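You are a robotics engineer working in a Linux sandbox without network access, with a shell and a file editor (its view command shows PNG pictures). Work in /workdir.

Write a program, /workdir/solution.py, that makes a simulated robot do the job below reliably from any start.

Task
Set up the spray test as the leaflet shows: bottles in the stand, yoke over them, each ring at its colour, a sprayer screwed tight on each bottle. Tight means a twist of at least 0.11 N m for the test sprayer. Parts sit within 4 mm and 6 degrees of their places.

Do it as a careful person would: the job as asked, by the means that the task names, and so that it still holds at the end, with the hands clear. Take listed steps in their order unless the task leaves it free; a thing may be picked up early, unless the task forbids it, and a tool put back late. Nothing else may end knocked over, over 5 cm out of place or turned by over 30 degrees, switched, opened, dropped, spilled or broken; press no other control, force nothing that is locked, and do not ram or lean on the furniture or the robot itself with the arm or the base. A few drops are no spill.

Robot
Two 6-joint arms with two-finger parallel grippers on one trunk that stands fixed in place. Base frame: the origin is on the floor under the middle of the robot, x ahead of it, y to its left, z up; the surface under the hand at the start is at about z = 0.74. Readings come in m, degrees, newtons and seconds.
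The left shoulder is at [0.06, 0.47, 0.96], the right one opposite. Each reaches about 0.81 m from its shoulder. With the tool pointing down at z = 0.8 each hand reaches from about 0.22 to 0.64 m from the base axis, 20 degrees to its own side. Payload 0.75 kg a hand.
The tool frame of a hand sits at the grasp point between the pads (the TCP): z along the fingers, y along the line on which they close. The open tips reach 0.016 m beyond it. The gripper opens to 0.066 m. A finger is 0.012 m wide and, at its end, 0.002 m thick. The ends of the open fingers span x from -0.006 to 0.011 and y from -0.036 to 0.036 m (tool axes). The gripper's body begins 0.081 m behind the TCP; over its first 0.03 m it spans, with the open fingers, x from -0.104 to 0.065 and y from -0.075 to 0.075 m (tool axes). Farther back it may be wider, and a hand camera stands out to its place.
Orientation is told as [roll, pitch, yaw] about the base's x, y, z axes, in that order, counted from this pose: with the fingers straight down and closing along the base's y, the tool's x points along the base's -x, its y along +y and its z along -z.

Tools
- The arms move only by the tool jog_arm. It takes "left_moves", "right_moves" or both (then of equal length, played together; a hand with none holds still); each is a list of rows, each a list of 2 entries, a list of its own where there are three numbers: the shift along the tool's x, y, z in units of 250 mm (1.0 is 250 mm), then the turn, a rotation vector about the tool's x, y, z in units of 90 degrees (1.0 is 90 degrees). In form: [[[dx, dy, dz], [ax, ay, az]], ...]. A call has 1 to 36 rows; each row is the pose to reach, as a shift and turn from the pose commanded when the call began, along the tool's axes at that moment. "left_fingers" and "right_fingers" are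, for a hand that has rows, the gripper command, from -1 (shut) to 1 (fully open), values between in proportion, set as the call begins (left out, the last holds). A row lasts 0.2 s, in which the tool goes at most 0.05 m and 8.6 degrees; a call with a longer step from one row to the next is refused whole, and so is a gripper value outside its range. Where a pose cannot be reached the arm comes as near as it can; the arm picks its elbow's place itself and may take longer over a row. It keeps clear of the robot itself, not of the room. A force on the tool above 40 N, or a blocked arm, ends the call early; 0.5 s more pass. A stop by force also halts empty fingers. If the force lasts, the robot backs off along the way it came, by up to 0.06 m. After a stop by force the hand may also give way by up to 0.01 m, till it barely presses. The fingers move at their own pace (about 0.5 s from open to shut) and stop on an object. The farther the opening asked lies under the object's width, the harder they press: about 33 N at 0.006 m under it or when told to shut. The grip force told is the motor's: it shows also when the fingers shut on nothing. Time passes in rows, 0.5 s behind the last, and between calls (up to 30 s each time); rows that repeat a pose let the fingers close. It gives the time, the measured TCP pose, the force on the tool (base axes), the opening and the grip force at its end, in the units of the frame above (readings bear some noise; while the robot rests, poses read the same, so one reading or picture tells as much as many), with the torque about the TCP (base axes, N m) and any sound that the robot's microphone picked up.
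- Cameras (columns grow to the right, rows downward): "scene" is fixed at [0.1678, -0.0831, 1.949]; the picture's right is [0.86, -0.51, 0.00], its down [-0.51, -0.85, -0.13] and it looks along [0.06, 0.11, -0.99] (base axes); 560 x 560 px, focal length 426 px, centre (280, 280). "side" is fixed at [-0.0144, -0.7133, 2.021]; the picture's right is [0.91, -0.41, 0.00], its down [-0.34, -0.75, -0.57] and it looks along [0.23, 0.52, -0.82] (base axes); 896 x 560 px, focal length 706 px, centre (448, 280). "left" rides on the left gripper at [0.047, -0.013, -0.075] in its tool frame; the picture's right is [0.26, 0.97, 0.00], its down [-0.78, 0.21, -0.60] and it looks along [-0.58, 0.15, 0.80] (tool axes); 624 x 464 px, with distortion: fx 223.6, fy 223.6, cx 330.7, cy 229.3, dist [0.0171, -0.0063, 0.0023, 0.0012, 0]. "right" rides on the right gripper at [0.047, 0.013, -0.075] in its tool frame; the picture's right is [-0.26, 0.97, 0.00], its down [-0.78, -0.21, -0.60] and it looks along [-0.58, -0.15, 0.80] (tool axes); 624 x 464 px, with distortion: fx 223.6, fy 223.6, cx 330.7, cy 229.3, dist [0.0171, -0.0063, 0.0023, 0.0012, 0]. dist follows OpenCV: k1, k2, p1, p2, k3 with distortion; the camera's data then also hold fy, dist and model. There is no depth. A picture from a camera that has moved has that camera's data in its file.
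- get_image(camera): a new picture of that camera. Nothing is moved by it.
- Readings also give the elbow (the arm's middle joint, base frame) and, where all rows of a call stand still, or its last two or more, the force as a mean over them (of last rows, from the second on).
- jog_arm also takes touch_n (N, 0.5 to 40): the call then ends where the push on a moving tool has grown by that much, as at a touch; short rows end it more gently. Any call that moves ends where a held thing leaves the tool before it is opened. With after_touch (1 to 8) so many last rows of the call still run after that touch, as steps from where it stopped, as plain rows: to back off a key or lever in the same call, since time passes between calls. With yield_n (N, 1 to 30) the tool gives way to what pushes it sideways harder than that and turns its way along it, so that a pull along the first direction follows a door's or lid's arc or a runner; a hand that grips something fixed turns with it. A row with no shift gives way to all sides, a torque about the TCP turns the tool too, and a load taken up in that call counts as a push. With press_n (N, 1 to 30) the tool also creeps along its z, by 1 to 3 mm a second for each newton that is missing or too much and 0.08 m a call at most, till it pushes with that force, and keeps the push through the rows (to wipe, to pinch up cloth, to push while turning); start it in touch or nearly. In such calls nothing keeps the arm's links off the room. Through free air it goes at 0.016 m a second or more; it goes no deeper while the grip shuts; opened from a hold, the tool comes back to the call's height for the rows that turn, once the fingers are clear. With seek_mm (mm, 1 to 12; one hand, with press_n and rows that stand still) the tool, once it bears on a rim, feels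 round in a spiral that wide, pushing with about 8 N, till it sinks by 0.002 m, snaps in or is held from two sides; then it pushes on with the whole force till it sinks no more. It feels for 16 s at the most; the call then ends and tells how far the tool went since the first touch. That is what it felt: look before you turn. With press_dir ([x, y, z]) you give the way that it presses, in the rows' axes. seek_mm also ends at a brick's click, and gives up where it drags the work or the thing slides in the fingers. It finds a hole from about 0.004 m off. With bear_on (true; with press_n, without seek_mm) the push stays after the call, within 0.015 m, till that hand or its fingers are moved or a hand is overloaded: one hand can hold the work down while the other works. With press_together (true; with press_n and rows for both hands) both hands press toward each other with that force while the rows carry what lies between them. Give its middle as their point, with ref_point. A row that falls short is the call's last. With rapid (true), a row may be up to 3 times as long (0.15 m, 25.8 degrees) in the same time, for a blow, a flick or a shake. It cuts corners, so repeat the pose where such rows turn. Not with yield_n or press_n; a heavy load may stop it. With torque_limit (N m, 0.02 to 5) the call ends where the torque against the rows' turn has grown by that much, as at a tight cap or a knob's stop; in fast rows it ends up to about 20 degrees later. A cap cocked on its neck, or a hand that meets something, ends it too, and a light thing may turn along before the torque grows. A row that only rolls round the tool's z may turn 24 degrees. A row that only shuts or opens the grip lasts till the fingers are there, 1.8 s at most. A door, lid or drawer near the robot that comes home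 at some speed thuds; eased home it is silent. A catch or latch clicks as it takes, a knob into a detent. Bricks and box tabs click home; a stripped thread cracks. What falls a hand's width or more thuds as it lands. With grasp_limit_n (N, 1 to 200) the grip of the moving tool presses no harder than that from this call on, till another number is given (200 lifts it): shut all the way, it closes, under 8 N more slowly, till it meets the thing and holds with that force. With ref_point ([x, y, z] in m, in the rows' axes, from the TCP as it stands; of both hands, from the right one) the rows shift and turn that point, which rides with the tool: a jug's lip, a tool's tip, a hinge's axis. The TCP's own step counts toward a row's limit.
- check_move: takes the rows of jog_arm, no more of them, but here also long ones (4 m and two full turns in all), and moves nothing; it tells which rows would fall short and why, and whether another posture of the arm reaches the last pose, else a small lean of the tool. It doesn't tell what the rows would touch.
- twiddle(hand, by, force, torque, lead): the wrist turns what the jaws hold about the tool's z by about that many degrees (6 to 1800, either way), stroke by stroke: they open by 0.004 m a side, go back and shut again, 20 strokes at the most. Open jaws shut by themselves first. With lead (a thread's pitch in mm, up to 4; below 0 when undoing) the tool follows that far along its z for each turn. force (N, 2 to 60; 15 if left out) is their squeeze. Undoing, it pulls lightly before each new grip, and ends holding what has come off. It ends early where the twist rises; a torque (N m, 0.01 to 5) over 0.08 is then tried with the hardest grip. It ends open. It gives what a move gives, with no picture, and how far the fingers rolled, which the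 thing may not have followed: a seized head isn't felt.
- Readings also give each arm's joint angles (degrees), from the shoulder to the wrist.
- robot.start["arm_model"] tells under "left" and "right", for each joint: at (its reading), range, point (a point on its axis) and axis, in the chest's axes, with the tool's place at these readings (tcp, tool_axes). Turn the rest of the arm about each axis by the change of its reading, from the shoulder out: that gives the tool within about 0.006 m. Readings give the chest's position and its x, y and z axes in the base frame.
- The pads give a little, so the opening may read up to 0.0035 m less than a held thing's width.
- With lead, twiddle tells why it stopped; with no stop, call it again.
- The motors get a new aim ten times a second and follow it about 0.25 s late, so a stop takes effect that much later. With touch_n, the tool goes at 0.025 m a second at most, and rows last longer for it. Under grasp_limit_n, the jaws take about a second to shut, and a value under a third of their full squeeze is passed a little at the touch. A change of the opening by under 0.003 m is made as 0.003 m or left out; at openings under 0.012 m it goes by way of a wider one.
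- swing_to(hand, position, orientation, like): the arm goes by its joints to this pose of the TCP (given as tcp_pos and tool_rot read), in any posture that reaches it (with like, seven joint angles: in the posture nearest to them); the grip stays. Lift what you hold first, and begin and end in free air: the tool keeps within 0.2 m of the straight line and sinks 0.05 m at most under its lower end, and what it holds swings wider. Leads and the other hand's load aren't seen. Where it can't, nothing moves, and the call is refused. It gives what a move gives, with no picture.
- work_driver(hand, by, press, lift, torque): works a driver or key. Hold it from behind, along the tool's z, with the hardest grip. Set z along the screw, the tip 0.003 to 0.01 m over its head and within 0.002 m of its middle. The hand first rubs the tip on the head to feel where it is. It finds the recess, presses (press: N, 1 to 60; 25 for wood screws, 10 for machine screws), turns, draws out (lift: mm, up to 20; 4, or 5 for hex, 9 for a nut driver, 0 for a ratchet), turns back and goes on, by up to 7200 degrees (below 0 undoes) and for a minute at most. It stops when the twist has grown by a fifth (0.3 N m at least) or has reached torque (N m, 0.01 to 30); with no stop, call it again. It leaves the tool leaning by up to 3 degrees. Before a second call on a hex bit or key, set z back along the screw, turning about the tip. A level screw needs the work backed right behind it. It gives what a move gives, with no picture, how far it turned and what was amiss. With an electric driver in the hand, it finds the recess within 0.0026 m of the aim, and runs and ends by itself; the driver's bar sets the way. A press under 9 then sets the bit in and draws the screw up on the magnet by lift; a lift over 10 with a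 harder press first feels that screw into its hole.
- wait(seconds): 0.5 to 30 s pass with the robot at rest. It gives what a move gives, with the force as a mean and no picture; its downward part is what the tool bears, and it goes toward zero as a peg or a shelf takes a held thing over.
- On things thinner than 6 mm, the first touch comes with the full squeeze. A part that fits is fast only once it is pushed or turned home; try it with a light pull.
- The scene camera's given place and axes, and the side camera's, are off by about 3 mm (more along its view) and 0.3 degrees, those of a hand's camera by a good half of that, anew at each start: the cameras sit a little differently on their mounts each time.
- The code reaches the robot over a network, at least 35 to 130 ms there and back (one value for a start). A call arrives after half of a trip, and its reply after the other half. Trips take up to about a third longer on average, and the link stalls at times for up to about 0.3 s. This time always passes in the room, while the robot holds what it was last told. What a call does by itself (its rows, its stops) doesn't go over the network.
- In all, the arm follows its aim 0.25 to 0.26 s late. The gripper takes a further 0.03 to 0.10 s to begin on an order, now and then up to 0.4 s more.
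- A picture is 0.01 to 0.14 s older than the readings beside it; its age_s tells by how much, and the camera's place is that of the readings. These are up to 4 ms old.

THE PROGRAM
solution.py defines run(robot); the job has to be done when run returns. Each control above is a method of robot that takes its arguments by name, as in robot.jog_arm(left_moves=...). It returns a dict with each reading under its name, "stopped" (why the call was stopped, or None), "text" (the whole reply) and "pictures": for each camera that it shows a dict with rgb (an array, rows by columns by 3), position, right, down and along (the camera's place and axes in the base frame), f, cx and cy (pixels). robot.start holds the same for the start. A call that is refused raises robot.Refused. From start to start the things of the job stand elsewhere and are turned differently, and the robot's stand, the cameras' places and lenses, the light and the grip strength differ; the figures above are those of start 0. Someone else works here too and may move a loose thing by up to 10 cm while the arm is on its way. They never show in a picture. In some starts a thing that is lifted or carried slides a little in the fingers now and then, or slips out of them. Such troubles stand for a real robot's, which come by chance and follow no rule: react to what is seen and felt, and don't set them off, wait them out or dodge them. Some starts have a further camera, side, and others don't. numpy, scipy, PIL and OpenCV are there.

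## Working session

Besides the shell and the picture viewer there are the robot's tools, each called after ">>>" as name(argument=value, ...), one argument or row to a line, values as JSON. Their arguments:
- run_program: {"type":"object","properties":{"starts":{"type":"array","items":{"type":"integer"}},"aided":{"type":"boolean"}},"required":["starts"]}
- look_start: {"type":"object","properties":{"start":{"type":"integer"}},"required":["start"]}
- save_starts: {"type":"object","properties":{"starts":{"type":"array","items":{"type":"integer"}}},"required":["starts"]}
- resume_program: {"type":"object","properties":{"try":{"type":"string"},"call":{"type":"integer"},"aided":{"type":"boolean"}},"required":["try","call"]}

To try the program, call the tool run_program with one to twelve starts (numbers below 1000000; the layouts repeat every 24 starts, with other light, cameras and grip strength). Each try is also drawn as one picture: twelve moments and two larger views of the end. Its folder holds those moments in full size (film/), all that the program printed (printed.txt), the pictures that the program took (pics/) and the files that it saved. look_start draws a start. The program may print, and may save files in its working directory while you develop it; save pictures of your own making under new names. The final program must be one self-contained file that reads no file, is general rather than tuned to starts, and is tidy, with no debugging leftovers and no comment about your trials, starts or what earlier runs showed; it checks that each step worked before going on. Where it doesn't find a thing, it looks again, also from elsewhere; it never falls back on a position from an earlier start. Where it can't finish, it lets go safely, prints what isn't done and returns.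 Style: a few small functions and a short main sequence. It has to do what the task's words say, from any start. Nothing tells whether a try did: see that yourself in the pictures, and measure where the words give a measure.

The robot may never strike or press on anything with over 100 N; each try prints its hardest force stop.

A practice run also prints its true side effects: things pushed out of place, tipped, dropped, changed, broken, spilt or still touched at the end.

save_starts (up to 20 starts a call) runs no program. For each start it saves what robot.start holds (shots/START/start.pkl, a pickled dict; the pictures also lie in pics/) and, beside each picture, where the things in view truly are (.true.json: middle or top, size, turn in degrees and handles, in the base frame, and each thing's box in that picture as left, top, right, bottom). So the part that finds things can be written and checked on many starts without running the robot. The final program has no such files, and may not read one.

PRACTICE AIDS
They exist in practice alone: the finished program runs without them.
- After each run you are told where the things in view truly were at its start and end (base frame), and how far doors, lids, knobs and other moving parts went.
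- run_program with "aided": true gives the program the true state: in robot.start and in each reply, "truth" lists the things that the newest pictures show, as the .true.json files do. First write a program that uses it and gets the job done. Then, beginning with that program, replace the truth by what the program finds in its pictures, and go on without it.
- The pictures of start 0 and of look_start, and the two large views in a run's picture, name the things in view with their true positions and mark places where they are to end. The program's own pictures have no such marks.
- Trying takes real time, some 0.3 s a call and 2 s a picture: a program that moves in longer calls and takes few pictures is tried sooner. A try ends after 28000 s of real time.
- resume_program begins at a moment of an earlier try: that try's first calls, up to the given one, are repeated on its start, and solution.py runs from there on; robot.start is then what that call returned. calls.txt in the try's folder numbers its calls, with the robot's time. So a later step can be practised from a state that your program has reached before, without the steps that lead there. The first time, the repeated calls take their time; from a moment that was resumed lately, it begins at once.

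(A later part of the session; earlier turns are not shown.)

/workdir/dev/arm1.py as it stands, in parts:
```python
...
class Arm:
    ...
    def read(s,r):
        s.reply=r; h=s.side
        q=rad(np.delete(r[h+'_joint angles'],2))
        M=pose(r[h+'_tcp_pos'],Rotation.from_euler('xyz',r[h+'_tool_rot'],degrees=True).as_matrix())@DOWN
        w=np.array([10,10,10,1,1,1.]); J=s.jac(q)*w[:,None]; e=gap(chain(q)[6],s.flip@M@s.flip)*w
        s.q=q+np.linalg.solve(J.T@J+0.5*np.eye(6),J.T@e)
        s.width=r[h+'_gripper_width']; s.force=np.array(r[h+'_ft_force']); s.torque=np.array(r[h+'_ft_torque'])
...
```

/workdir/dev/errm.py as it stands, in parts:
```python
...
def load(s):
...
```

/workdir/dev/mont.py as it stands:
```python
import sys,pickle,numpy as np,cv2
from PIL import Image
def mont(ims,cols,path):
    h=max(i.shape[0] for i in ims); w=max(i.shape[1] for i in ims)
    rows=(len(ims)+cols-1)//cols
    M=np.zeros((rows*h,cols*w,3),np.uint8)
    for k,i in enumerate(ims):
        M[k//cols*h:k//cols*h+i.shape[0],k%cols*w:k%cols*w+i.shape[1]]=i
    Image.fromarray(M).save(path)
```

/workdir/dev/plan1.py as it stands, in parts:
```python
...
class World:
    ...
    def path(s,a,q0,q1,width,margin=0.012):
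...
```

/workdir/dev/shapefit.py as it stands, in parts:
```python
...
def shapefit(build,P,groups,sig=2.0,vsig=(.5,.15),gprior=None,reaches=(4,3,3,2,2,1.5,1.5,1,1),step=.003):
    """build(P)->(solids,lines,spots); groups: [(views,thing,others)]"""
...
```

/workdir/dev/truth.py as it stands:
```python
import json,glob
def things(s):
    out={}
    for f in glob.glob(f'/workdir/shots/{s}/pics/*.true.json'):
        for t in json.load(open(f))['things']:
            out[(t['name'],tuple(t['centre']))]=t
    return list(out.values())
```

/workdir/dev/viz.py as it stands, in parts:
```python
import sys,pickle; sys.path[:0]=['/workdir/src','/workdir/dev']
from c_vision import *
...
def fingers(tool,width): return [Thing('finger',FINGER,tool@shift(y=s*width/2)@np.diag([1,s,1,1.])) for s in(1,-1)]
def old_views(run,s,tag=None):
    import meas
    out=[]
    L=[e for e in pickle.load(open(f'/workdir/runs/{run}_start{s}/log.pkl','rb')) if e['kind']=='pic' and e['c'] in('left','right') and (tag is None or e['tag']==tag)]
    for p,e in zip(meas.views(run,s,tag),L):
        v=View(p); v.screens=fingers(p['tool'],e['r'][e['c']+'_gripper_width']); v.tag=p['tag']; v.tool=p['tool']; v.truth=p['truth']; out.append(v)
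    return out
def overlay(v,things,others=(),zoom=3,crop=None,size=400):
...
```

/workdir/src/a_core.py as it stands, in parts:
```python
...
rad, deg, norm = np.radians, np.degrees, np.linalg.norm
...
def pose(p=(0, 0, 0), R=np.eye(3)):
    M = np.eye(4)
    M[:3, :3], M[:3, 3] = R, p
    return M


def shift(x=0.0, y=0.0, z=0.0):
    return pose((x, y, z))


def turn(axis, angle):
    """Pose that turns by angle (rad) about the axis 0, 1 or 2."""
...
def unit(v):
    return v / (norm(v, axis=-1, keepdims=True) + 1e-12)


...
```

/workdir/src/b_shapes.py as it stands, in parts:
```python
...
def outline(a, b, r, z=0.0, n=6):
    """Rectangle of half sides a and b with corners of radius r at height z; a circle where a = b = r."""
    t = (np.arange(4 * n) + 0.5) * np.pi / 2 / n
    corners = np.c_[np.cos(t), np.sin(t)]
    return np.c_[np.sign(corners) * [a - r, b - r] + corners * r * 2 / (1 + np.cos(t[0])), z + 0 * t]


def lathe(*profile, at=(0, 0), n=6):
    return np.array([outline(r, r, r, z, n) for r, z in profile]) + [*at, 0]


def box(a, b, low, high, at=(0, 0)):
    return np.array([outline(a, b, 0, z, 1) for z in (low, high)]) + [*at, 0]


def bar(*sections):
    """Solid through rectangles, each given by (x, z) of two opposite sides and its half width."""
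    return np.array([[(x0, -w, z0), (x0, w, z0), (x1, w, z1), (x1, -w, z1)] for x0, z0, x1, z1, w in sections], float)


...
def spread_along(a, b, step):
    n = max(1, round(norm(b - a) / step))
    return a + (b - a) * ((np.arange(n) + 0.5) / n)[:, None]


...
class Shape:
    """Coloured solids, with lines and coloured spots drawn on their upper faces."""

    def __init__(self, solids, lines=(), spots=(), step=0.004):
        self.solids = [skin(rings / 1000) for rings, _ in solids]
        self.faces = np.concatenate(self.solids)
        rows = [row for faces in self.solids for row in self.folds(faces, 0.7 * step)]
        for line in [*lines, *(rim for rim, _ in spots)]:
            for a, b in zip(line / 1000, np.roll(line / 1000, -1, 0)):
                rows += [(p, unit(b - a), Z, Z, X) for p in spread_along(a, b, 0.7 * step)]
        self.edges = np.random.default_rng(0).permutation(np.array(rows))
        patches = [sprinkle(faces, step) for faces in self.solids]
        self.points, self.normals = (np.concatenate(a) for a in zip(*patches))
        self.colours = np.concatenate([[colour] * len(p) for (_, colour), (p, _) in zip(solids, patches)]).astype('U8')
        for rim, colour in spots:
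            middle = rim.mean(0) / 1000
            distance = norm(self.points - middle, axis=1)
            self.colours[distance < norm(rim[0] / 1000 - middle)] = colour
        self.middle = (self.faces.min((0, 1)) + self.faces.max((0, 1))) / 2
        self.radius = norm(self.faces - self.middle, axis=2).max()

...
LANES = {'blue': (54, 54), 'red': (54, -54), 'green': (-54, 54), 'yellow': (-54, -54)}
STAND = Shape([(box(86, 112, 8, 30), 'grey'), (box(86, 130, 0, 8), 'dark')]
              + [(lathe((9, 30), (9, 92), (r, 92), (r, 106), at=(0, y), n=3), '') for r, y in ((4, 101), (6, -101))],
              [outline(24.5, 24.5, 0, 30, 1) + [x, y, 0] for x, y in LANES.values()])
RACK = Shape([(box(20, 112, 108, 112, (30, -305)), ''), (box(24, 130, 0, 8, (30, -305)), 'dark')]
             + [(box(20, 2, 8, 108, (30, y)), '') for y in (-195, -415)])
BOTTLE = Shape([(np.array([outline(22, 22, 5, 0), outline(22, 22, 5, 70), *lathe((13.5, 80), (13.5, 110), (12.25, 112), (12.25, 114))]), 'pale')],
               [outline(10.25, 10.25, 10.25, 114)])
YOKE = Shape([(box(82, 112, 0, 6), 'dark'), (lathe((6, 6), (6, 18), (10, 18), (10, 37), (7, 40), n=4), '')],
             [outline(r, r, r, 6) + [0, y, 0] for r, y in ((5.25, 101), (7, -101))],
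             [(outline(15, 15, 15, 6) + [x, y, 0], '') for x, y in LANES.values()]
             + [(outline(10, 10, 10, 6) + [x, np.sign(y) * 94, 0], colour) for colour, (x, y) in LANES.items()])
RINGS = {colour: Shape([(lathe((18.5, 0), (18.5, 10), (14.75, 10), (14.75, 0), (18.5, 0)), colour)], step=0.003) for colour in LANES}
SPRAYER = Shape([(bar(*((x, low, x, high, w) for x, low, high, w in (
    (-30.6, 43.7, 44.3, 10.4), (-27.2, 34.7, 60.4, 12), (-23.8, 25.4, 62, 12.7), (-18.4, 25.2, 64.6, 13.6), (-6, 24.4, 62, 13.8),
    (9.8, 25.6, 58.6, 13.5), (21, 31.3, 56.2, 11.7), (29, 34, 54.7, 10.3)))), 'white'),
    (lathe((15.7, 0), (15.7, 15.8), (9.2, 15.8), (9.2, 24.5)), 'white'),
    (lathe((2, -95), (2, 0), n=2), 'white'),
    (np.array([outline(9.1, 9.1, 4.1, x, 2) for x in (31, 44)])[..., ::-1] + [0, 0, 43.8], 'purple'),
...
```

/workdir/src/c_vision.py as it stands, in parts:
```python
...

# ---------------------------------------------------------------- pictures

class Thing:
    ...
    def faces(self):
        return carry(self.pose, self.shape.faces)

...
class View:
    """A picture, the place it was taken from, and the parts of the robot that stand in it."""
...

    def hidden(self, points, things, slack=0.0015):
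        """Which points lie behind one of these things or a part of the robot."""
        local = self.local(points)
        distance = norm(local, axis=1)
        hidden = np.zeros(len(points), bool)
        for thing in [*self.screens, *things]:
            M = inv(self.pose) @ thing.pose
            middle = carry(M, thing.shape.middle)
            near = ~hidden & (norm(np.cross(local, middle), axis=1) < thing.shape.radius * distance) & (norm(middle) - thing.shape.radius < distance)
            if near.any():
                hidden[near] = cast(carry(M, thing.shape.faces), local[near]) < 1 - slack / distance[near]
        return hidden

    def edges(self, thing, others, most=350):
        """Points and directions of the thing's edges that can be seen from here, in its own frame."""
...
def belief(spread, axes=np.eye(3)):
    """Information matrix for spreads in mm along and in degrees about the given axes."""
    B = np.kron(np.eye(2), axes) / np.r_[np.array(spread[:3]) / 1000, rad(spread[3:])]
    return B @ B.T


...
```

View /workdir/tmp/a.png

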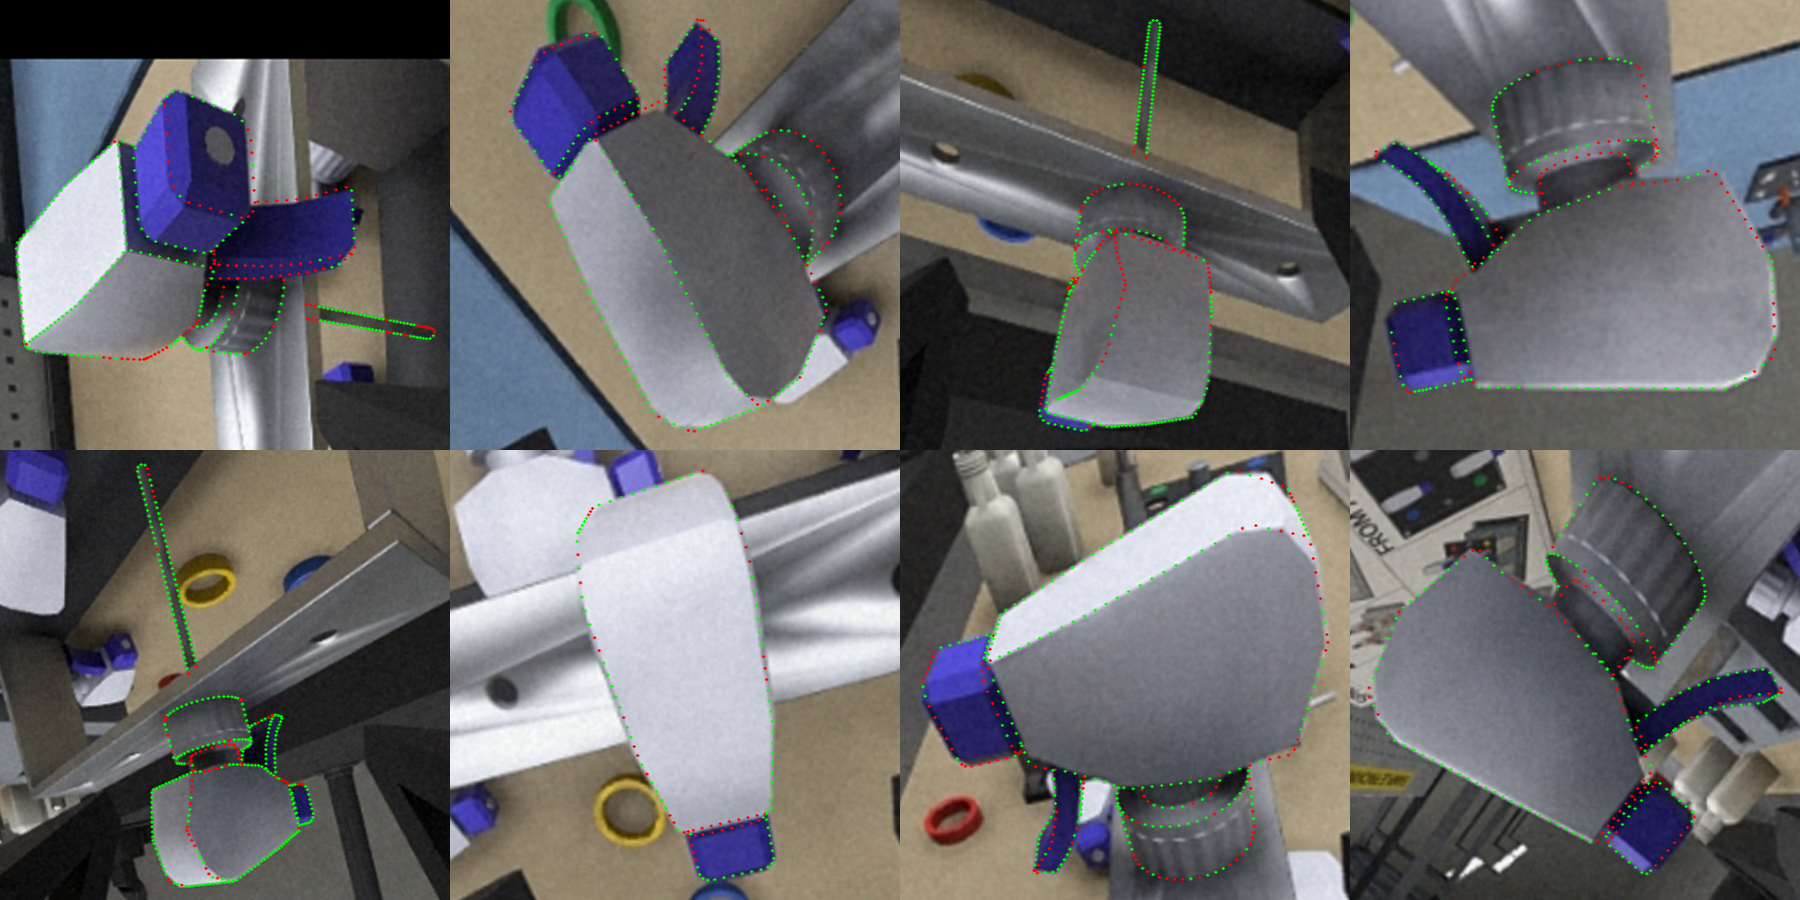

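```bash
cd /workdir; cat >> dev/viz.py <<'EOF'
def cal_views(s):
    D=pickle.load(open(f'/workdir/tmp/cal{s}.pkl','rb')); C=pickle.load(open('/workdir/tmp/calonly.pkl','rb'))[s]; out=[]
    for h,p,P in D['views']:
        v=View(p,P); v.tool=P@inv(C[h]['cam']); v.screens=fingers(v.tool,.066); v.h=h; out.append(v)
    return out
EOF
python - <<'EOF'
import sys; sys.path.insert(0,'/workdir/dev')
from viz import *
V=cal_views(9); print(len(V))
st=Thing('s',STAND,shift(.3907,.03,.74)); rack=Thing('r',RACK,shift(.3907,.03,.74))
d=[norm(v.pose[:3,3]-[.39,.03,.77]) for v in V]; n=[len(v.edges(st,[],2000)[0]) for v in V]
k=np.argsort(n)[::-1][:12:3]; print(k,[d[i] for i in k])
W=old_views('011',57,'rack')+old_views('011',57,'spr')
mont([overlay(V[i],[st],[rack],size=600) for i in k]+[overlay(W[i],[rack,st],[],size=600) for i in (1,6)],3,'/workdir/tmp/a.png')
EOF
```

```text
81
[40 61 24 65] [np.float64(0.3449636513787072), np.float64(0.44949709389700915), np.float64(0.34046895016637424), np.float64(0.44088622394440563)]
```

View /workdir/tmp/a.png

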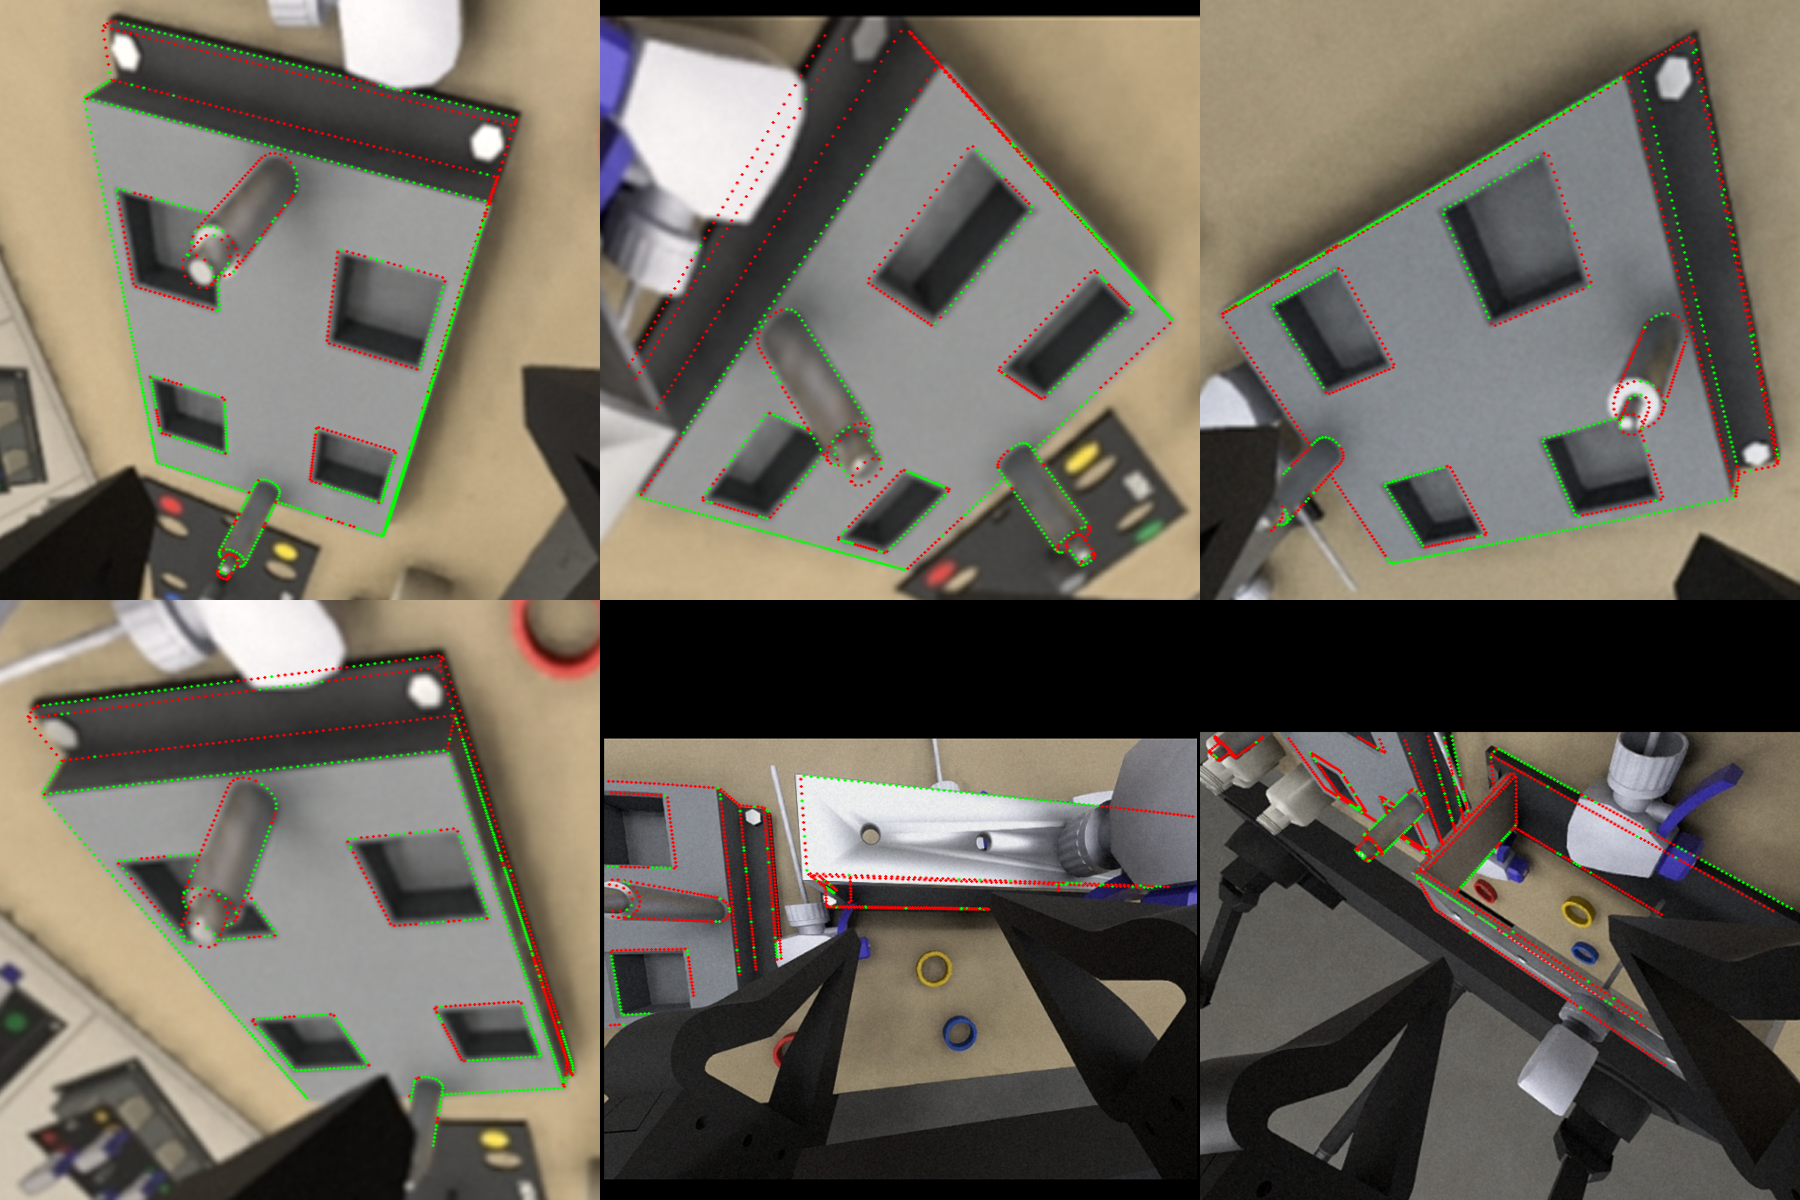

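```bash
cd /workdir; sed -i 's/def hidden(self, points, things, slack=0.0015)/def hidden(self, points, things, slack=0.003)/' src/c_vision.py; cat > dev/sf_stand.py <<'EOF'
from shapefit import *
def build(P):
    p=type('p',(),P)
    return ([(box(p.a,p.b,p.bz,30),'grey'),(box(p.a2,p.b2,0,p.bz),'dark')]+[(lathe((p.pr,30),(p.pr,p.ph),(r,p.ph),(r,p.pt),at=(0,y),n=3),'') for r,y in((p.r1,p.py),(p.r2,-p.py))],
      [outline(p.p,p.p,0,p.pz,1)+[x,y,0] for x,y in LANES.values()],[])
for s in (9,57):
    V=cal_views(s); st=Thing('s',STAND,shift(.3907,.03,.74)); rack=Thing('r',RACK,shift(.3907,.03,.74))
    V=[v for v in V if norm(v.pose[:3,3]-[.39,.03,.77])<.36 and len(v.edges(st,[],2000)[0])>400][:30]; print(len(V))
    P=dict(a=86,b=112,bz=6,a2=86,b2=132,pr=9,ph=92,pt=106,r1=4,r2=6,py=101,p=22.8,pz=29)
    P=shapefit(build,P,[(V,st,[rack])],vsig=(.3,.08),step=.004)
def rb(P):
    p=type('p',(),P)
    return ([(box(p.a,p.b,p.z0,112,(p.x,p.y)),''),(box(p.a2,p.b2,0,p.bz,(p.x,p.y)),'dark')]+[(box(p.a3,p.t,p.bz,p.z0,(p.x,p.y+s*p.ly)),'') for s in(1,-1)],[],[])
W=old_views('011',57,'rack')+old_views('011',57,'spr')+[v for v in cal_views(57) if norm(v.pose[:3,3]-[.42,-.27,.8])<.36 and len(v.edges(rack,[],2000)[0])>300][:15]
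sp=Thing('s',SPRAYER,shift(.4195,-.3034,.852)@turn(2,np.pi))
P=dict(a=20,b=116,z0=107,x=29,y=-305,a2=24,b2=134,bz=6,a3=20,t=2.5,ly=112)
P=shapefit(rb,P,[(W,rack,[st,sp])],sig=4,gprior=belief([.01]*6),reaches=(8,6,6,4,4,3,3,2,2,1.5,1.5,1,1),step=.004)
mont([overlay(V[i],[st],[rack],size=600) for i in (0,9)]+[overlay(W[i],[rack],[st,sp],size=600) for i in (1,6,16,30)],3,'/workdir/tmp/a.png')
EOF
python dev/sf_stand.py
```

```text
30
good 0.85 a=86.09 b=111.98 bz=4.03 a2=85.96 b2=132.09 pr=8.92 ph=89.50 pt=102.46 r1=3.67 r2=5.48 py=100.10 p=23.08 pz=28.06
view corr mm [0.07 0.05 0.06] deg [0.01 0.02 0.01]
   [389.66  29.25 742.03] -0.14 0.05
30
good 0.82 a=86.14 b=111.96 bz=2.90 a2=86.06 b2=132.33 pr=8.93 ph=89.40 pt=101.91 r1=3.65 r2=5.72 py=100.09 p=23.06 pz=28.07
view corr mm [0.07 0.05 0.07] deg [0.01 0.02 0.01]
   [390.02  29.92 743.76] -0.09 0.26
good 0.77 a=21.74 b=114.59 z0=106.27 x=28.81 y=-305.33 a2=25.73 b2=135.14 bz=7.65 a3=21.47 t=2.83 ly=112.11
view corr mm [0.15 0.08 0.2 ] deg [0.03 0.06 0.03]
   [390.7  30.  740. ] -0.00 0.01
```

View /workdir/tmp/a.png

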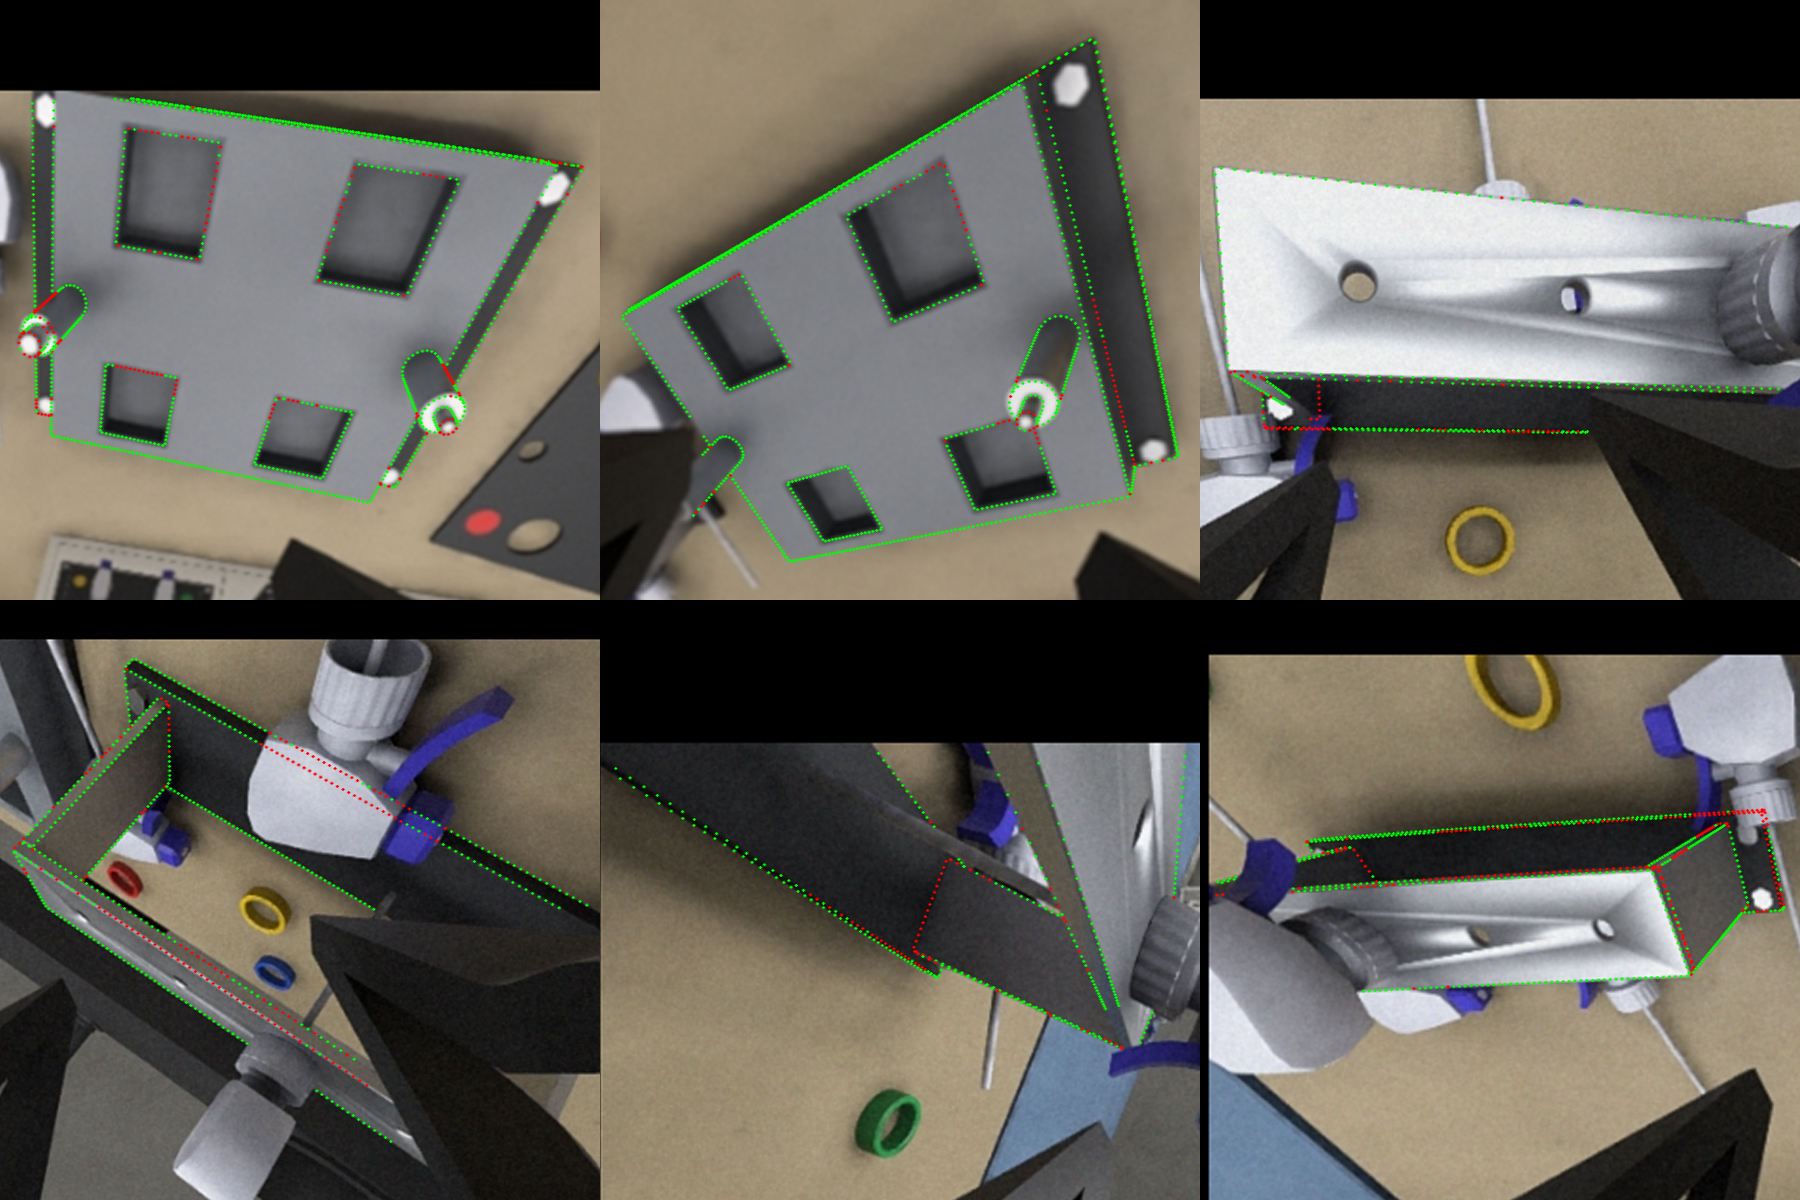

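```bash
cd /workdir; python - <<'EOF'
s=open('src/b_shapes.py').read()
i=s.index('STAND = '); j=s.index('BOTTLE = ')
s=s[:i]+'''STAND = Shape([(box(86, 112, 8, 34), 'grey'), (box(86, 132, 0, 8), 'dark')]
              + [(lathe((9, 34), (9, 93.3), (r, 93.3), (r, 106), at=(0, y), n=3), '') for r, y in ((3.7, 100), (5.6, -100))],
              [outline(23, 23, 0, 32, 1) + [x, y, 0] for x, y in LANES.values()])
RACK = Shape([(box(22, 115, 106, 112), ''), (box(26, 135, 0, 8), 'dark')] + [(box(22, 3, 8, 106, (0, y)), '') for y in (112, -112)])
'''+s[j:]
open('src/b_shapes.py','w').write(s)
EOF
cat > dev/sf_parts.py <<'EOF'
from shapefit import *
import glob
from truth import things
def bb(P):
    p=type('p',(),P)
    return ([(np.array([outline(p.a0,p.a0,p.r,0),outline(p.a,p.a,p.r,3),outline(p.a,p.a,p.r,p.z1),outline(p.a2,p.a2,p.r2,p.z2),*lathe((p.n,p.z3),(p.n,99),(p.n2,101),(p.n2,110),(p.o,111.5),(p.o,114))]),'pale')],[outline(p.i,p.i,p.i,114)],[])
def yb(P):
    p=type('p',(),P)
    return ([(box(p.a,p.b,0,6),'dark'),(lathe((6,6),(6,18),(p.k,18),(p.k,p.kz),(p.k2,40),n=4),'')],[outline(r,r,r,6)+[0,y,0] for r,y in((p.r1,p.py),(p.r2,-p.py))],
     [(outline(p.h,p.h,p.h,6)+[x,y,0],'') for x,y in LANES.values()]+[(outline(p.d,p.d,p.d,6)+[x,np.sign(y)*p.dy,0],c) for c,(x,y) in LANES.items()])
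def rb(P):
    p=type('p',(),P); return ([(lathe((p.o,0),(p.o,p.h),(p.i,p.h),(p.i,0),(p.o,0)),'red')],[],[])
T=things(9); G=[]; GY=[]; GR=[]
for s in (9,57,33):
    B=[Thing('b',BOTTLE,shift(*t['centre'][:2],.74)@turn(2,rad(t['yaw']))) for t in T if 'bottle' in t['name']]
    V=old_views('010',s); C=cal_views(s)
    for b in B:
        W=[v for v in V+C if norm(v.pose[:3,3]-b.pose[:3,3])<.3 and len(v.edges(b,[o for o in B if o is not b])[0])>80][:8]
        if len(W)>4: fit(b,W,[o for o in B if o is not b]); G.append((W,b,[o for o in B if o is not b]))
    y=Thing('y',YOKE,shift(.445,.327,.74)@turn(2,rad(-6))); W=[v for v in V if v.tag=='knob']+[v for v in C if norm(v.pose[:3,3]-y.pose[:3,3])<.32 and len(v.edges(y,B)[0])>200][:8]
    if len(W)>4: fit(y,W,B); GY.append((W,y,B))
V=old_views('013',9)
for t in T:
    if 'ring' in t['name']:
        r=Thing('r',RINGS['red'],shift(*t['centre'][:2],.74)); W=[v for v in V if v.tag=='pre ring '+t['name'].split()[0]]+[v for v in cal_views(9) if norm(v.pose[:3,3]-r.pose[:3,3])<.33 and len(v.edges(r,[])[0])>60][:5]
        fit(r,W,[]); GR.append((W,r,[]))
import copy
G=[([copy.copy(v) for v in W],b,o) for W,b,o in G[:7]]
shapefit(bb,dict(a0=21,a=22,r=5,z1=68,a2=19,r2=8,z2=75,n=13.5,z3=80,n2=13.5,o=12.25,i=10.25),G,step=.004)
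shapefit(yb,dict(a=82,b=112,k=10,kz=37,k2=7,r1=5.25,r2=7,py=100,h=15,d=10,dy=94),GY,step=.004)
shapefit(rb,dict(o=18.5,i=14.75,h=10),GR)
mont([overlay(G[0][0][i],[G[0][1]],G[0][2],size=450) for i in(0,2,4)]+[overlay(G[1][0][i],[G[1][1]],G[1][2],size=450) for i in(1,)]+[overlay(GY[0][0][i],[GY[0][1]],GY[0][2],size=450) for i in(0,3)]+[overlay(GR[i][0][0],[GR[i][1]],size=450) for i in(0,3)],4,'/workdir/tmp/a.png')
ims=[]
for s in range(0,32):
    st=pickle.load(open(f'/workdir/shots/{s}/start.pkl','rb'))
    if 'side' in st['pictures']: ims.append(st['pictures']['side']['rgb'])
print(len(ims)); mont(ims[:4],2,'/workdir/tmp/b.png')
for s in range(24): print([(t['centre'],t['size'],t['yaw'],t['tilt']) for t in things(s) if t['name']=='leaflet'],end=' ')
EOF
python dev/sf_parts.py
```

```text
good 0.84 a0=20.63 a=21.92 r=7.56? z1=69.85? a2=19.90 r2=9.21? z2=75.86? n=13.34 z3=81.67 n2=13.24 o=12.35 i=10.29
view corr mm [0.05 0.06 0.06] deg [0.02 0.02 0.01]
   [256.64 374.09 738.98] 175.02 0.35
   [297.73 302.74 738.62] -93.67 0.17
   [259.93 227.34 738.68] 179.47 0.17
   [259.49 227.51 739.07] 179.37 0.33
good 0.87 a=81.60 b=111.45 k=9.89 kz=38.29? k2=8.29? r1=5.29 r2=6.83 py=99.52 h=15.34 d=9.76 dy=92.20
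view corr mm [0.14 0.12 0.1 ] deg [0.05 0.05 0.03]
   [445.01 325.83 738.15] -6.14 0.22
good 0.98 o=18.62 i=13.93 h=0.55?
view corr mm [0.06 0.05 0.03] deg [0.02 0.02 0.01]
   [ 260.3  -277.23  747.21] -2.30 1.02
   [ 255.65 -108.97  746.71] 0.63 1.06
   [ 310.97 -423.32  748.05] -3.77 1.28
   [ 333.91 -247.84  747.46] -4.05 0.23
32
[([0.653, 0.016, 0.873], [0.42, 0.193, 0.265], -87.0, 0)] [([0.698, -0.025, 0.873], [0.42, 0.193, 0.265], -87.0, 0)] [([0.664, 0.01, 0.873], [0.42, 0.193, 0.265], -97.0, 0)] [([0.696, 0.05, 0.873], [0.42, 0.193, 0.265], -93.0, 0)] [([0.758, 0.152, 0.873], [0.42, 0.193, 0.265], -98.0, 0)] [] [] [] [] [] [([0.669, 0.08, 0.873], [0.42, 0.193, 0.265], -90.0, 0)] [([0.616, 0.074, 0.873], [0.42, 0.193, 0.265], -98.0, 0)] [([0.669, -0.02, 0.873], [0.42, 0.193, 0.265], -90.0, 0)] [([0.716, 0.032, 0.873], [0.42, 0.193, 0.265], -100.0, 0)] [([0.654, 0.061, 0.873], [0.42, 0.193, 0.265], -88.0, 0)] [([0.669, 0.08, 0.873], [0.42, 0.193, 0.265], -90.0, 0)] [([0.719, -0.07, 0.873], [0.42, 0.193, 0.265], -90.0, 0)] [] [] [([0.669, 0.03, 0.873], [0.42, 0.193, 0.265], -90.0, 0)] [] [([0.619, 0.13, 0.873], [0.42, 0.193, 0.265], -90.0, 0)] [] [] 
```

View /workdir/tmp/a.png

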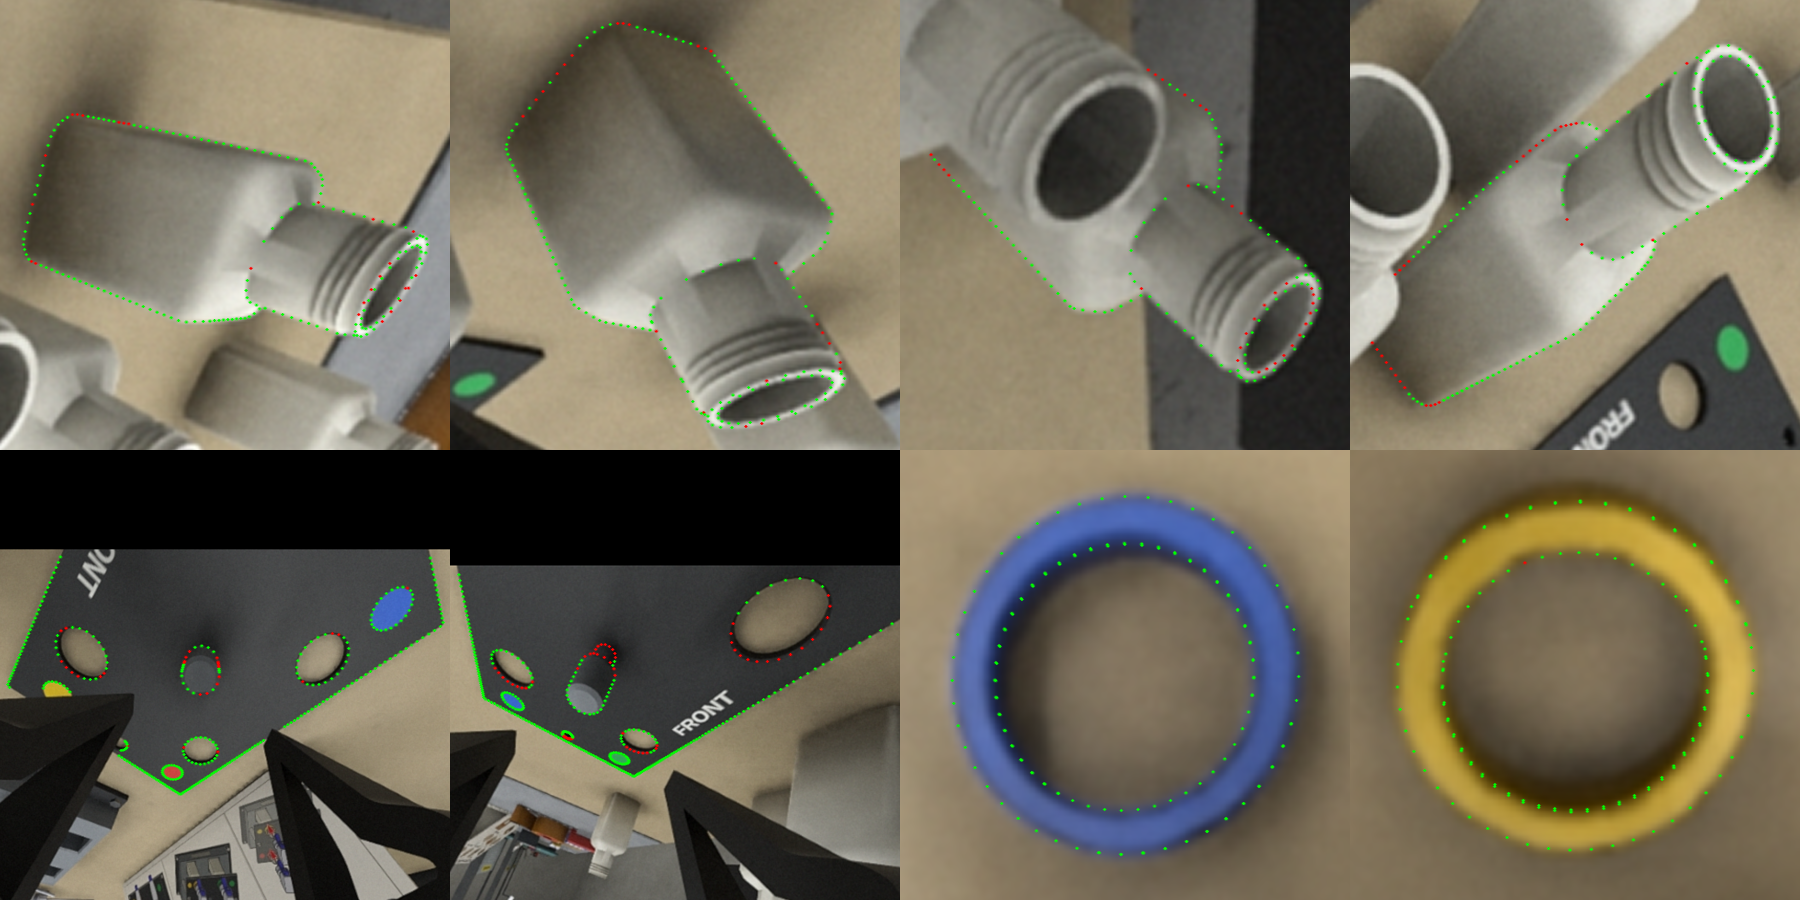

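View /workdir/tmp/b.png

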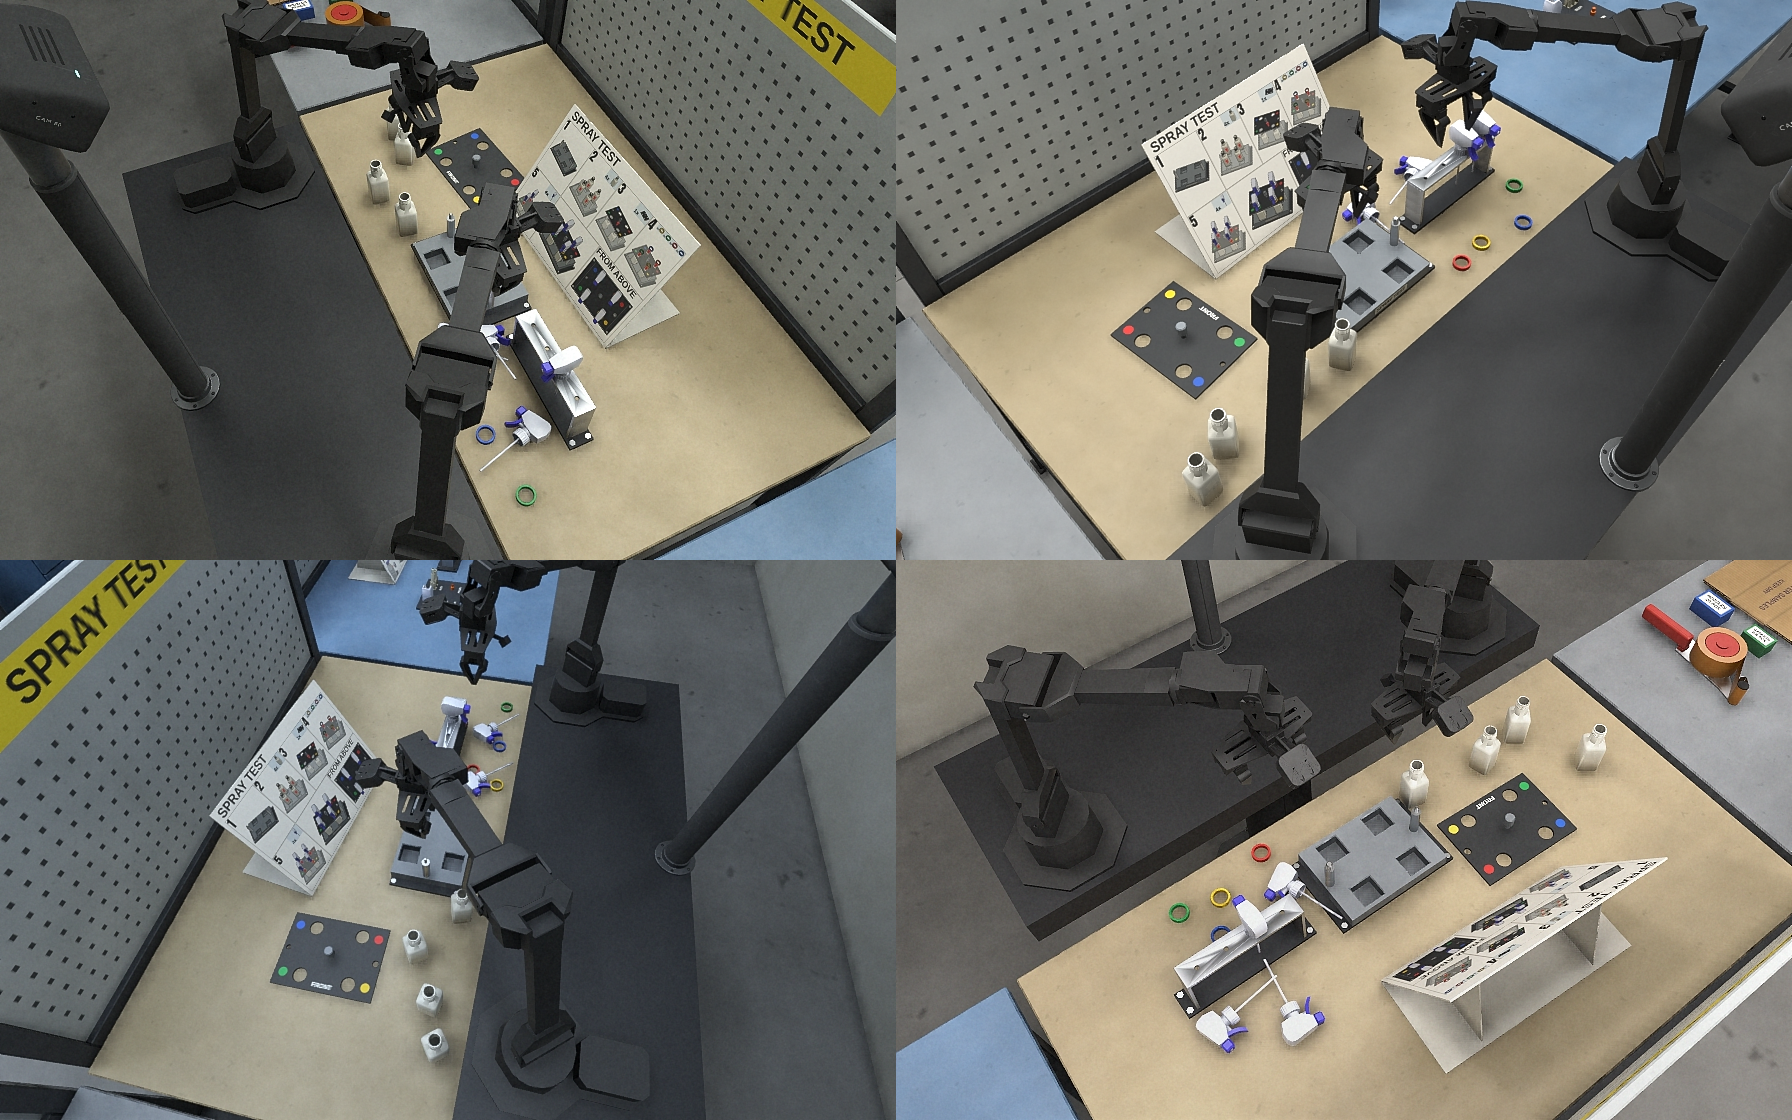

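```bash
cd /workdir; python - <<'EOF'
s=open('src/b_shapes.py').read()
i=s.index('BOTTLE = '); j=s.index('RINGS = ')
s=s[:i]+'''LEAFLET = Shape([(bar((-96.5, 0, -94, 0, 210), (44, 265, 46, 264, 210)), 'pale'), (box(95, 210, 0, 1), 'pale')], step=0.008)
BOTTLE = Shape([(np.array([*(outline(a, a, r, z) for a, r, z in ((20.8, 7, 0), (22, 7, 3), (22, 7, 70), (19.9, 9, 76))),
                           *lathe((13.35, 81.5), (13.25, 110), (12.35, 111.5), (12.35, 114))]), 'pale')], [outline(10.3, 10.3, 10.3, 114)])
YOKE = Shape([(box(81.8, 111.7, 0, 6), 'dark'), (lathe((6, 6), (6, 18), (10, 18), (10, 38), (8.3, 40), n=4), '')],
             spots=[(outline(r, r, r, 6) + [0, y, 0], '') for r, y in ((5.2, 100), (6.9, -100))]
             + [(outline(15.2, 15.2, 15.2, 6) + [x, y, 0], '') for x, y in LANES.values()]
             + [(outline(9.8, 9.8, 9.8, 6) + [x, np.sign(y) * 92.3, 0], colour) for colour, (x, y) in LANES.items()])
'''+s[j:]
s=s.replace('''        for line in [*lines, *(rim for rim, _ in spots)]:
            for a, b in zip(line / 1000, np.roll(line / 1000, -1, 0)):
                rows += [(p, unit(b - a), Z, Z, X) for p in spread_along(a, b, 0.7 * step)]
''','''        for line, drawn in [*((line, True) for line in lines), *spots]:
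            for a, b in zip(line / 1000, np.roll(line / 1000, -1, 0)):
                wall = Z if drawn else np.cross(Z, unit(b - a))
                rows += [(p, unit(b - a), Z, wall, X * bool(drawn)) for p in spread_along(a, b, 0.7 * step)]
''')
s=s.replace('with lines and coloured spots drawn on their upper faces."""','with lines and coloured spots drawn on their upper faces; a spot of no colour is a hole."""')
open('src/b_shapes.py','w').write(s)
EOF
cat > dev/sf_leaf.py <<'EOF'
from shapefit import *
from truth import things
def lb(P):
    p=type('p',(),P); return ([(bar((p.x0,0,p.x0+2.5,0,p.w),(p.x1,p.z,p.x1+2,p.z-1,p.w)),'pale'),(box(95,p.w2,0,1),'pale')],[],[])
G=[]
for s in range(24):
    t=[t for t in things(s) if t['name']=='leaflet']
    if t:
        st=pickle.load(open(f'/workdir/shots/{s}/start.pkl','rb')); V=[View(st['pictures'][c]) for c in('scene','side') if c in st['pictures']]
        G.append((V,Thing('l',LEAFLET,shift(*t[0]['centre'][:2],.74)@turn(2,rad(t[0]['yaw']+90))),[]))
G=G[:10]
shapefit(lb,dict(x0=-96.5,w=210,x1=44,z=265,w2=210),G,sig=10,vsig=(3,.3),gprior=belief([.5,.5,.1,.01,.01,.5]),reaches=(8,8,6,6,4,4,3,2,2,1,1),step=.008)
mont([overlay(G[i][0][j],[G[i][1]],size=450) for i in(0,1,3,5) for j in(0,1)],4,'/workdir/tmp/a.png')
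EOF
python dev/sf_leaf.py | head -3; python - <<'EOF'
import json,glob
for s in range(24):
    d=json.load(open(glob.glob(f'/workdir/shots/{s}/pics/*scene.true.json')[0]))
    if s==0: print(d.keys()); print({k:v for k,v in d.items() if k!='things'})
EOF
```

```text
good 0.82 x0=-95.20 w=210.29 x1=53.69 z=265.00 w2=210.59
view corr mm [1.55 1.4  3.06] deg [0.13 0.14 0.12]
   [653.07  16.03 740.  ] 2.98 0.00
dict_keys(['time_s', 'things'])
{'time_s': 0.0}
```

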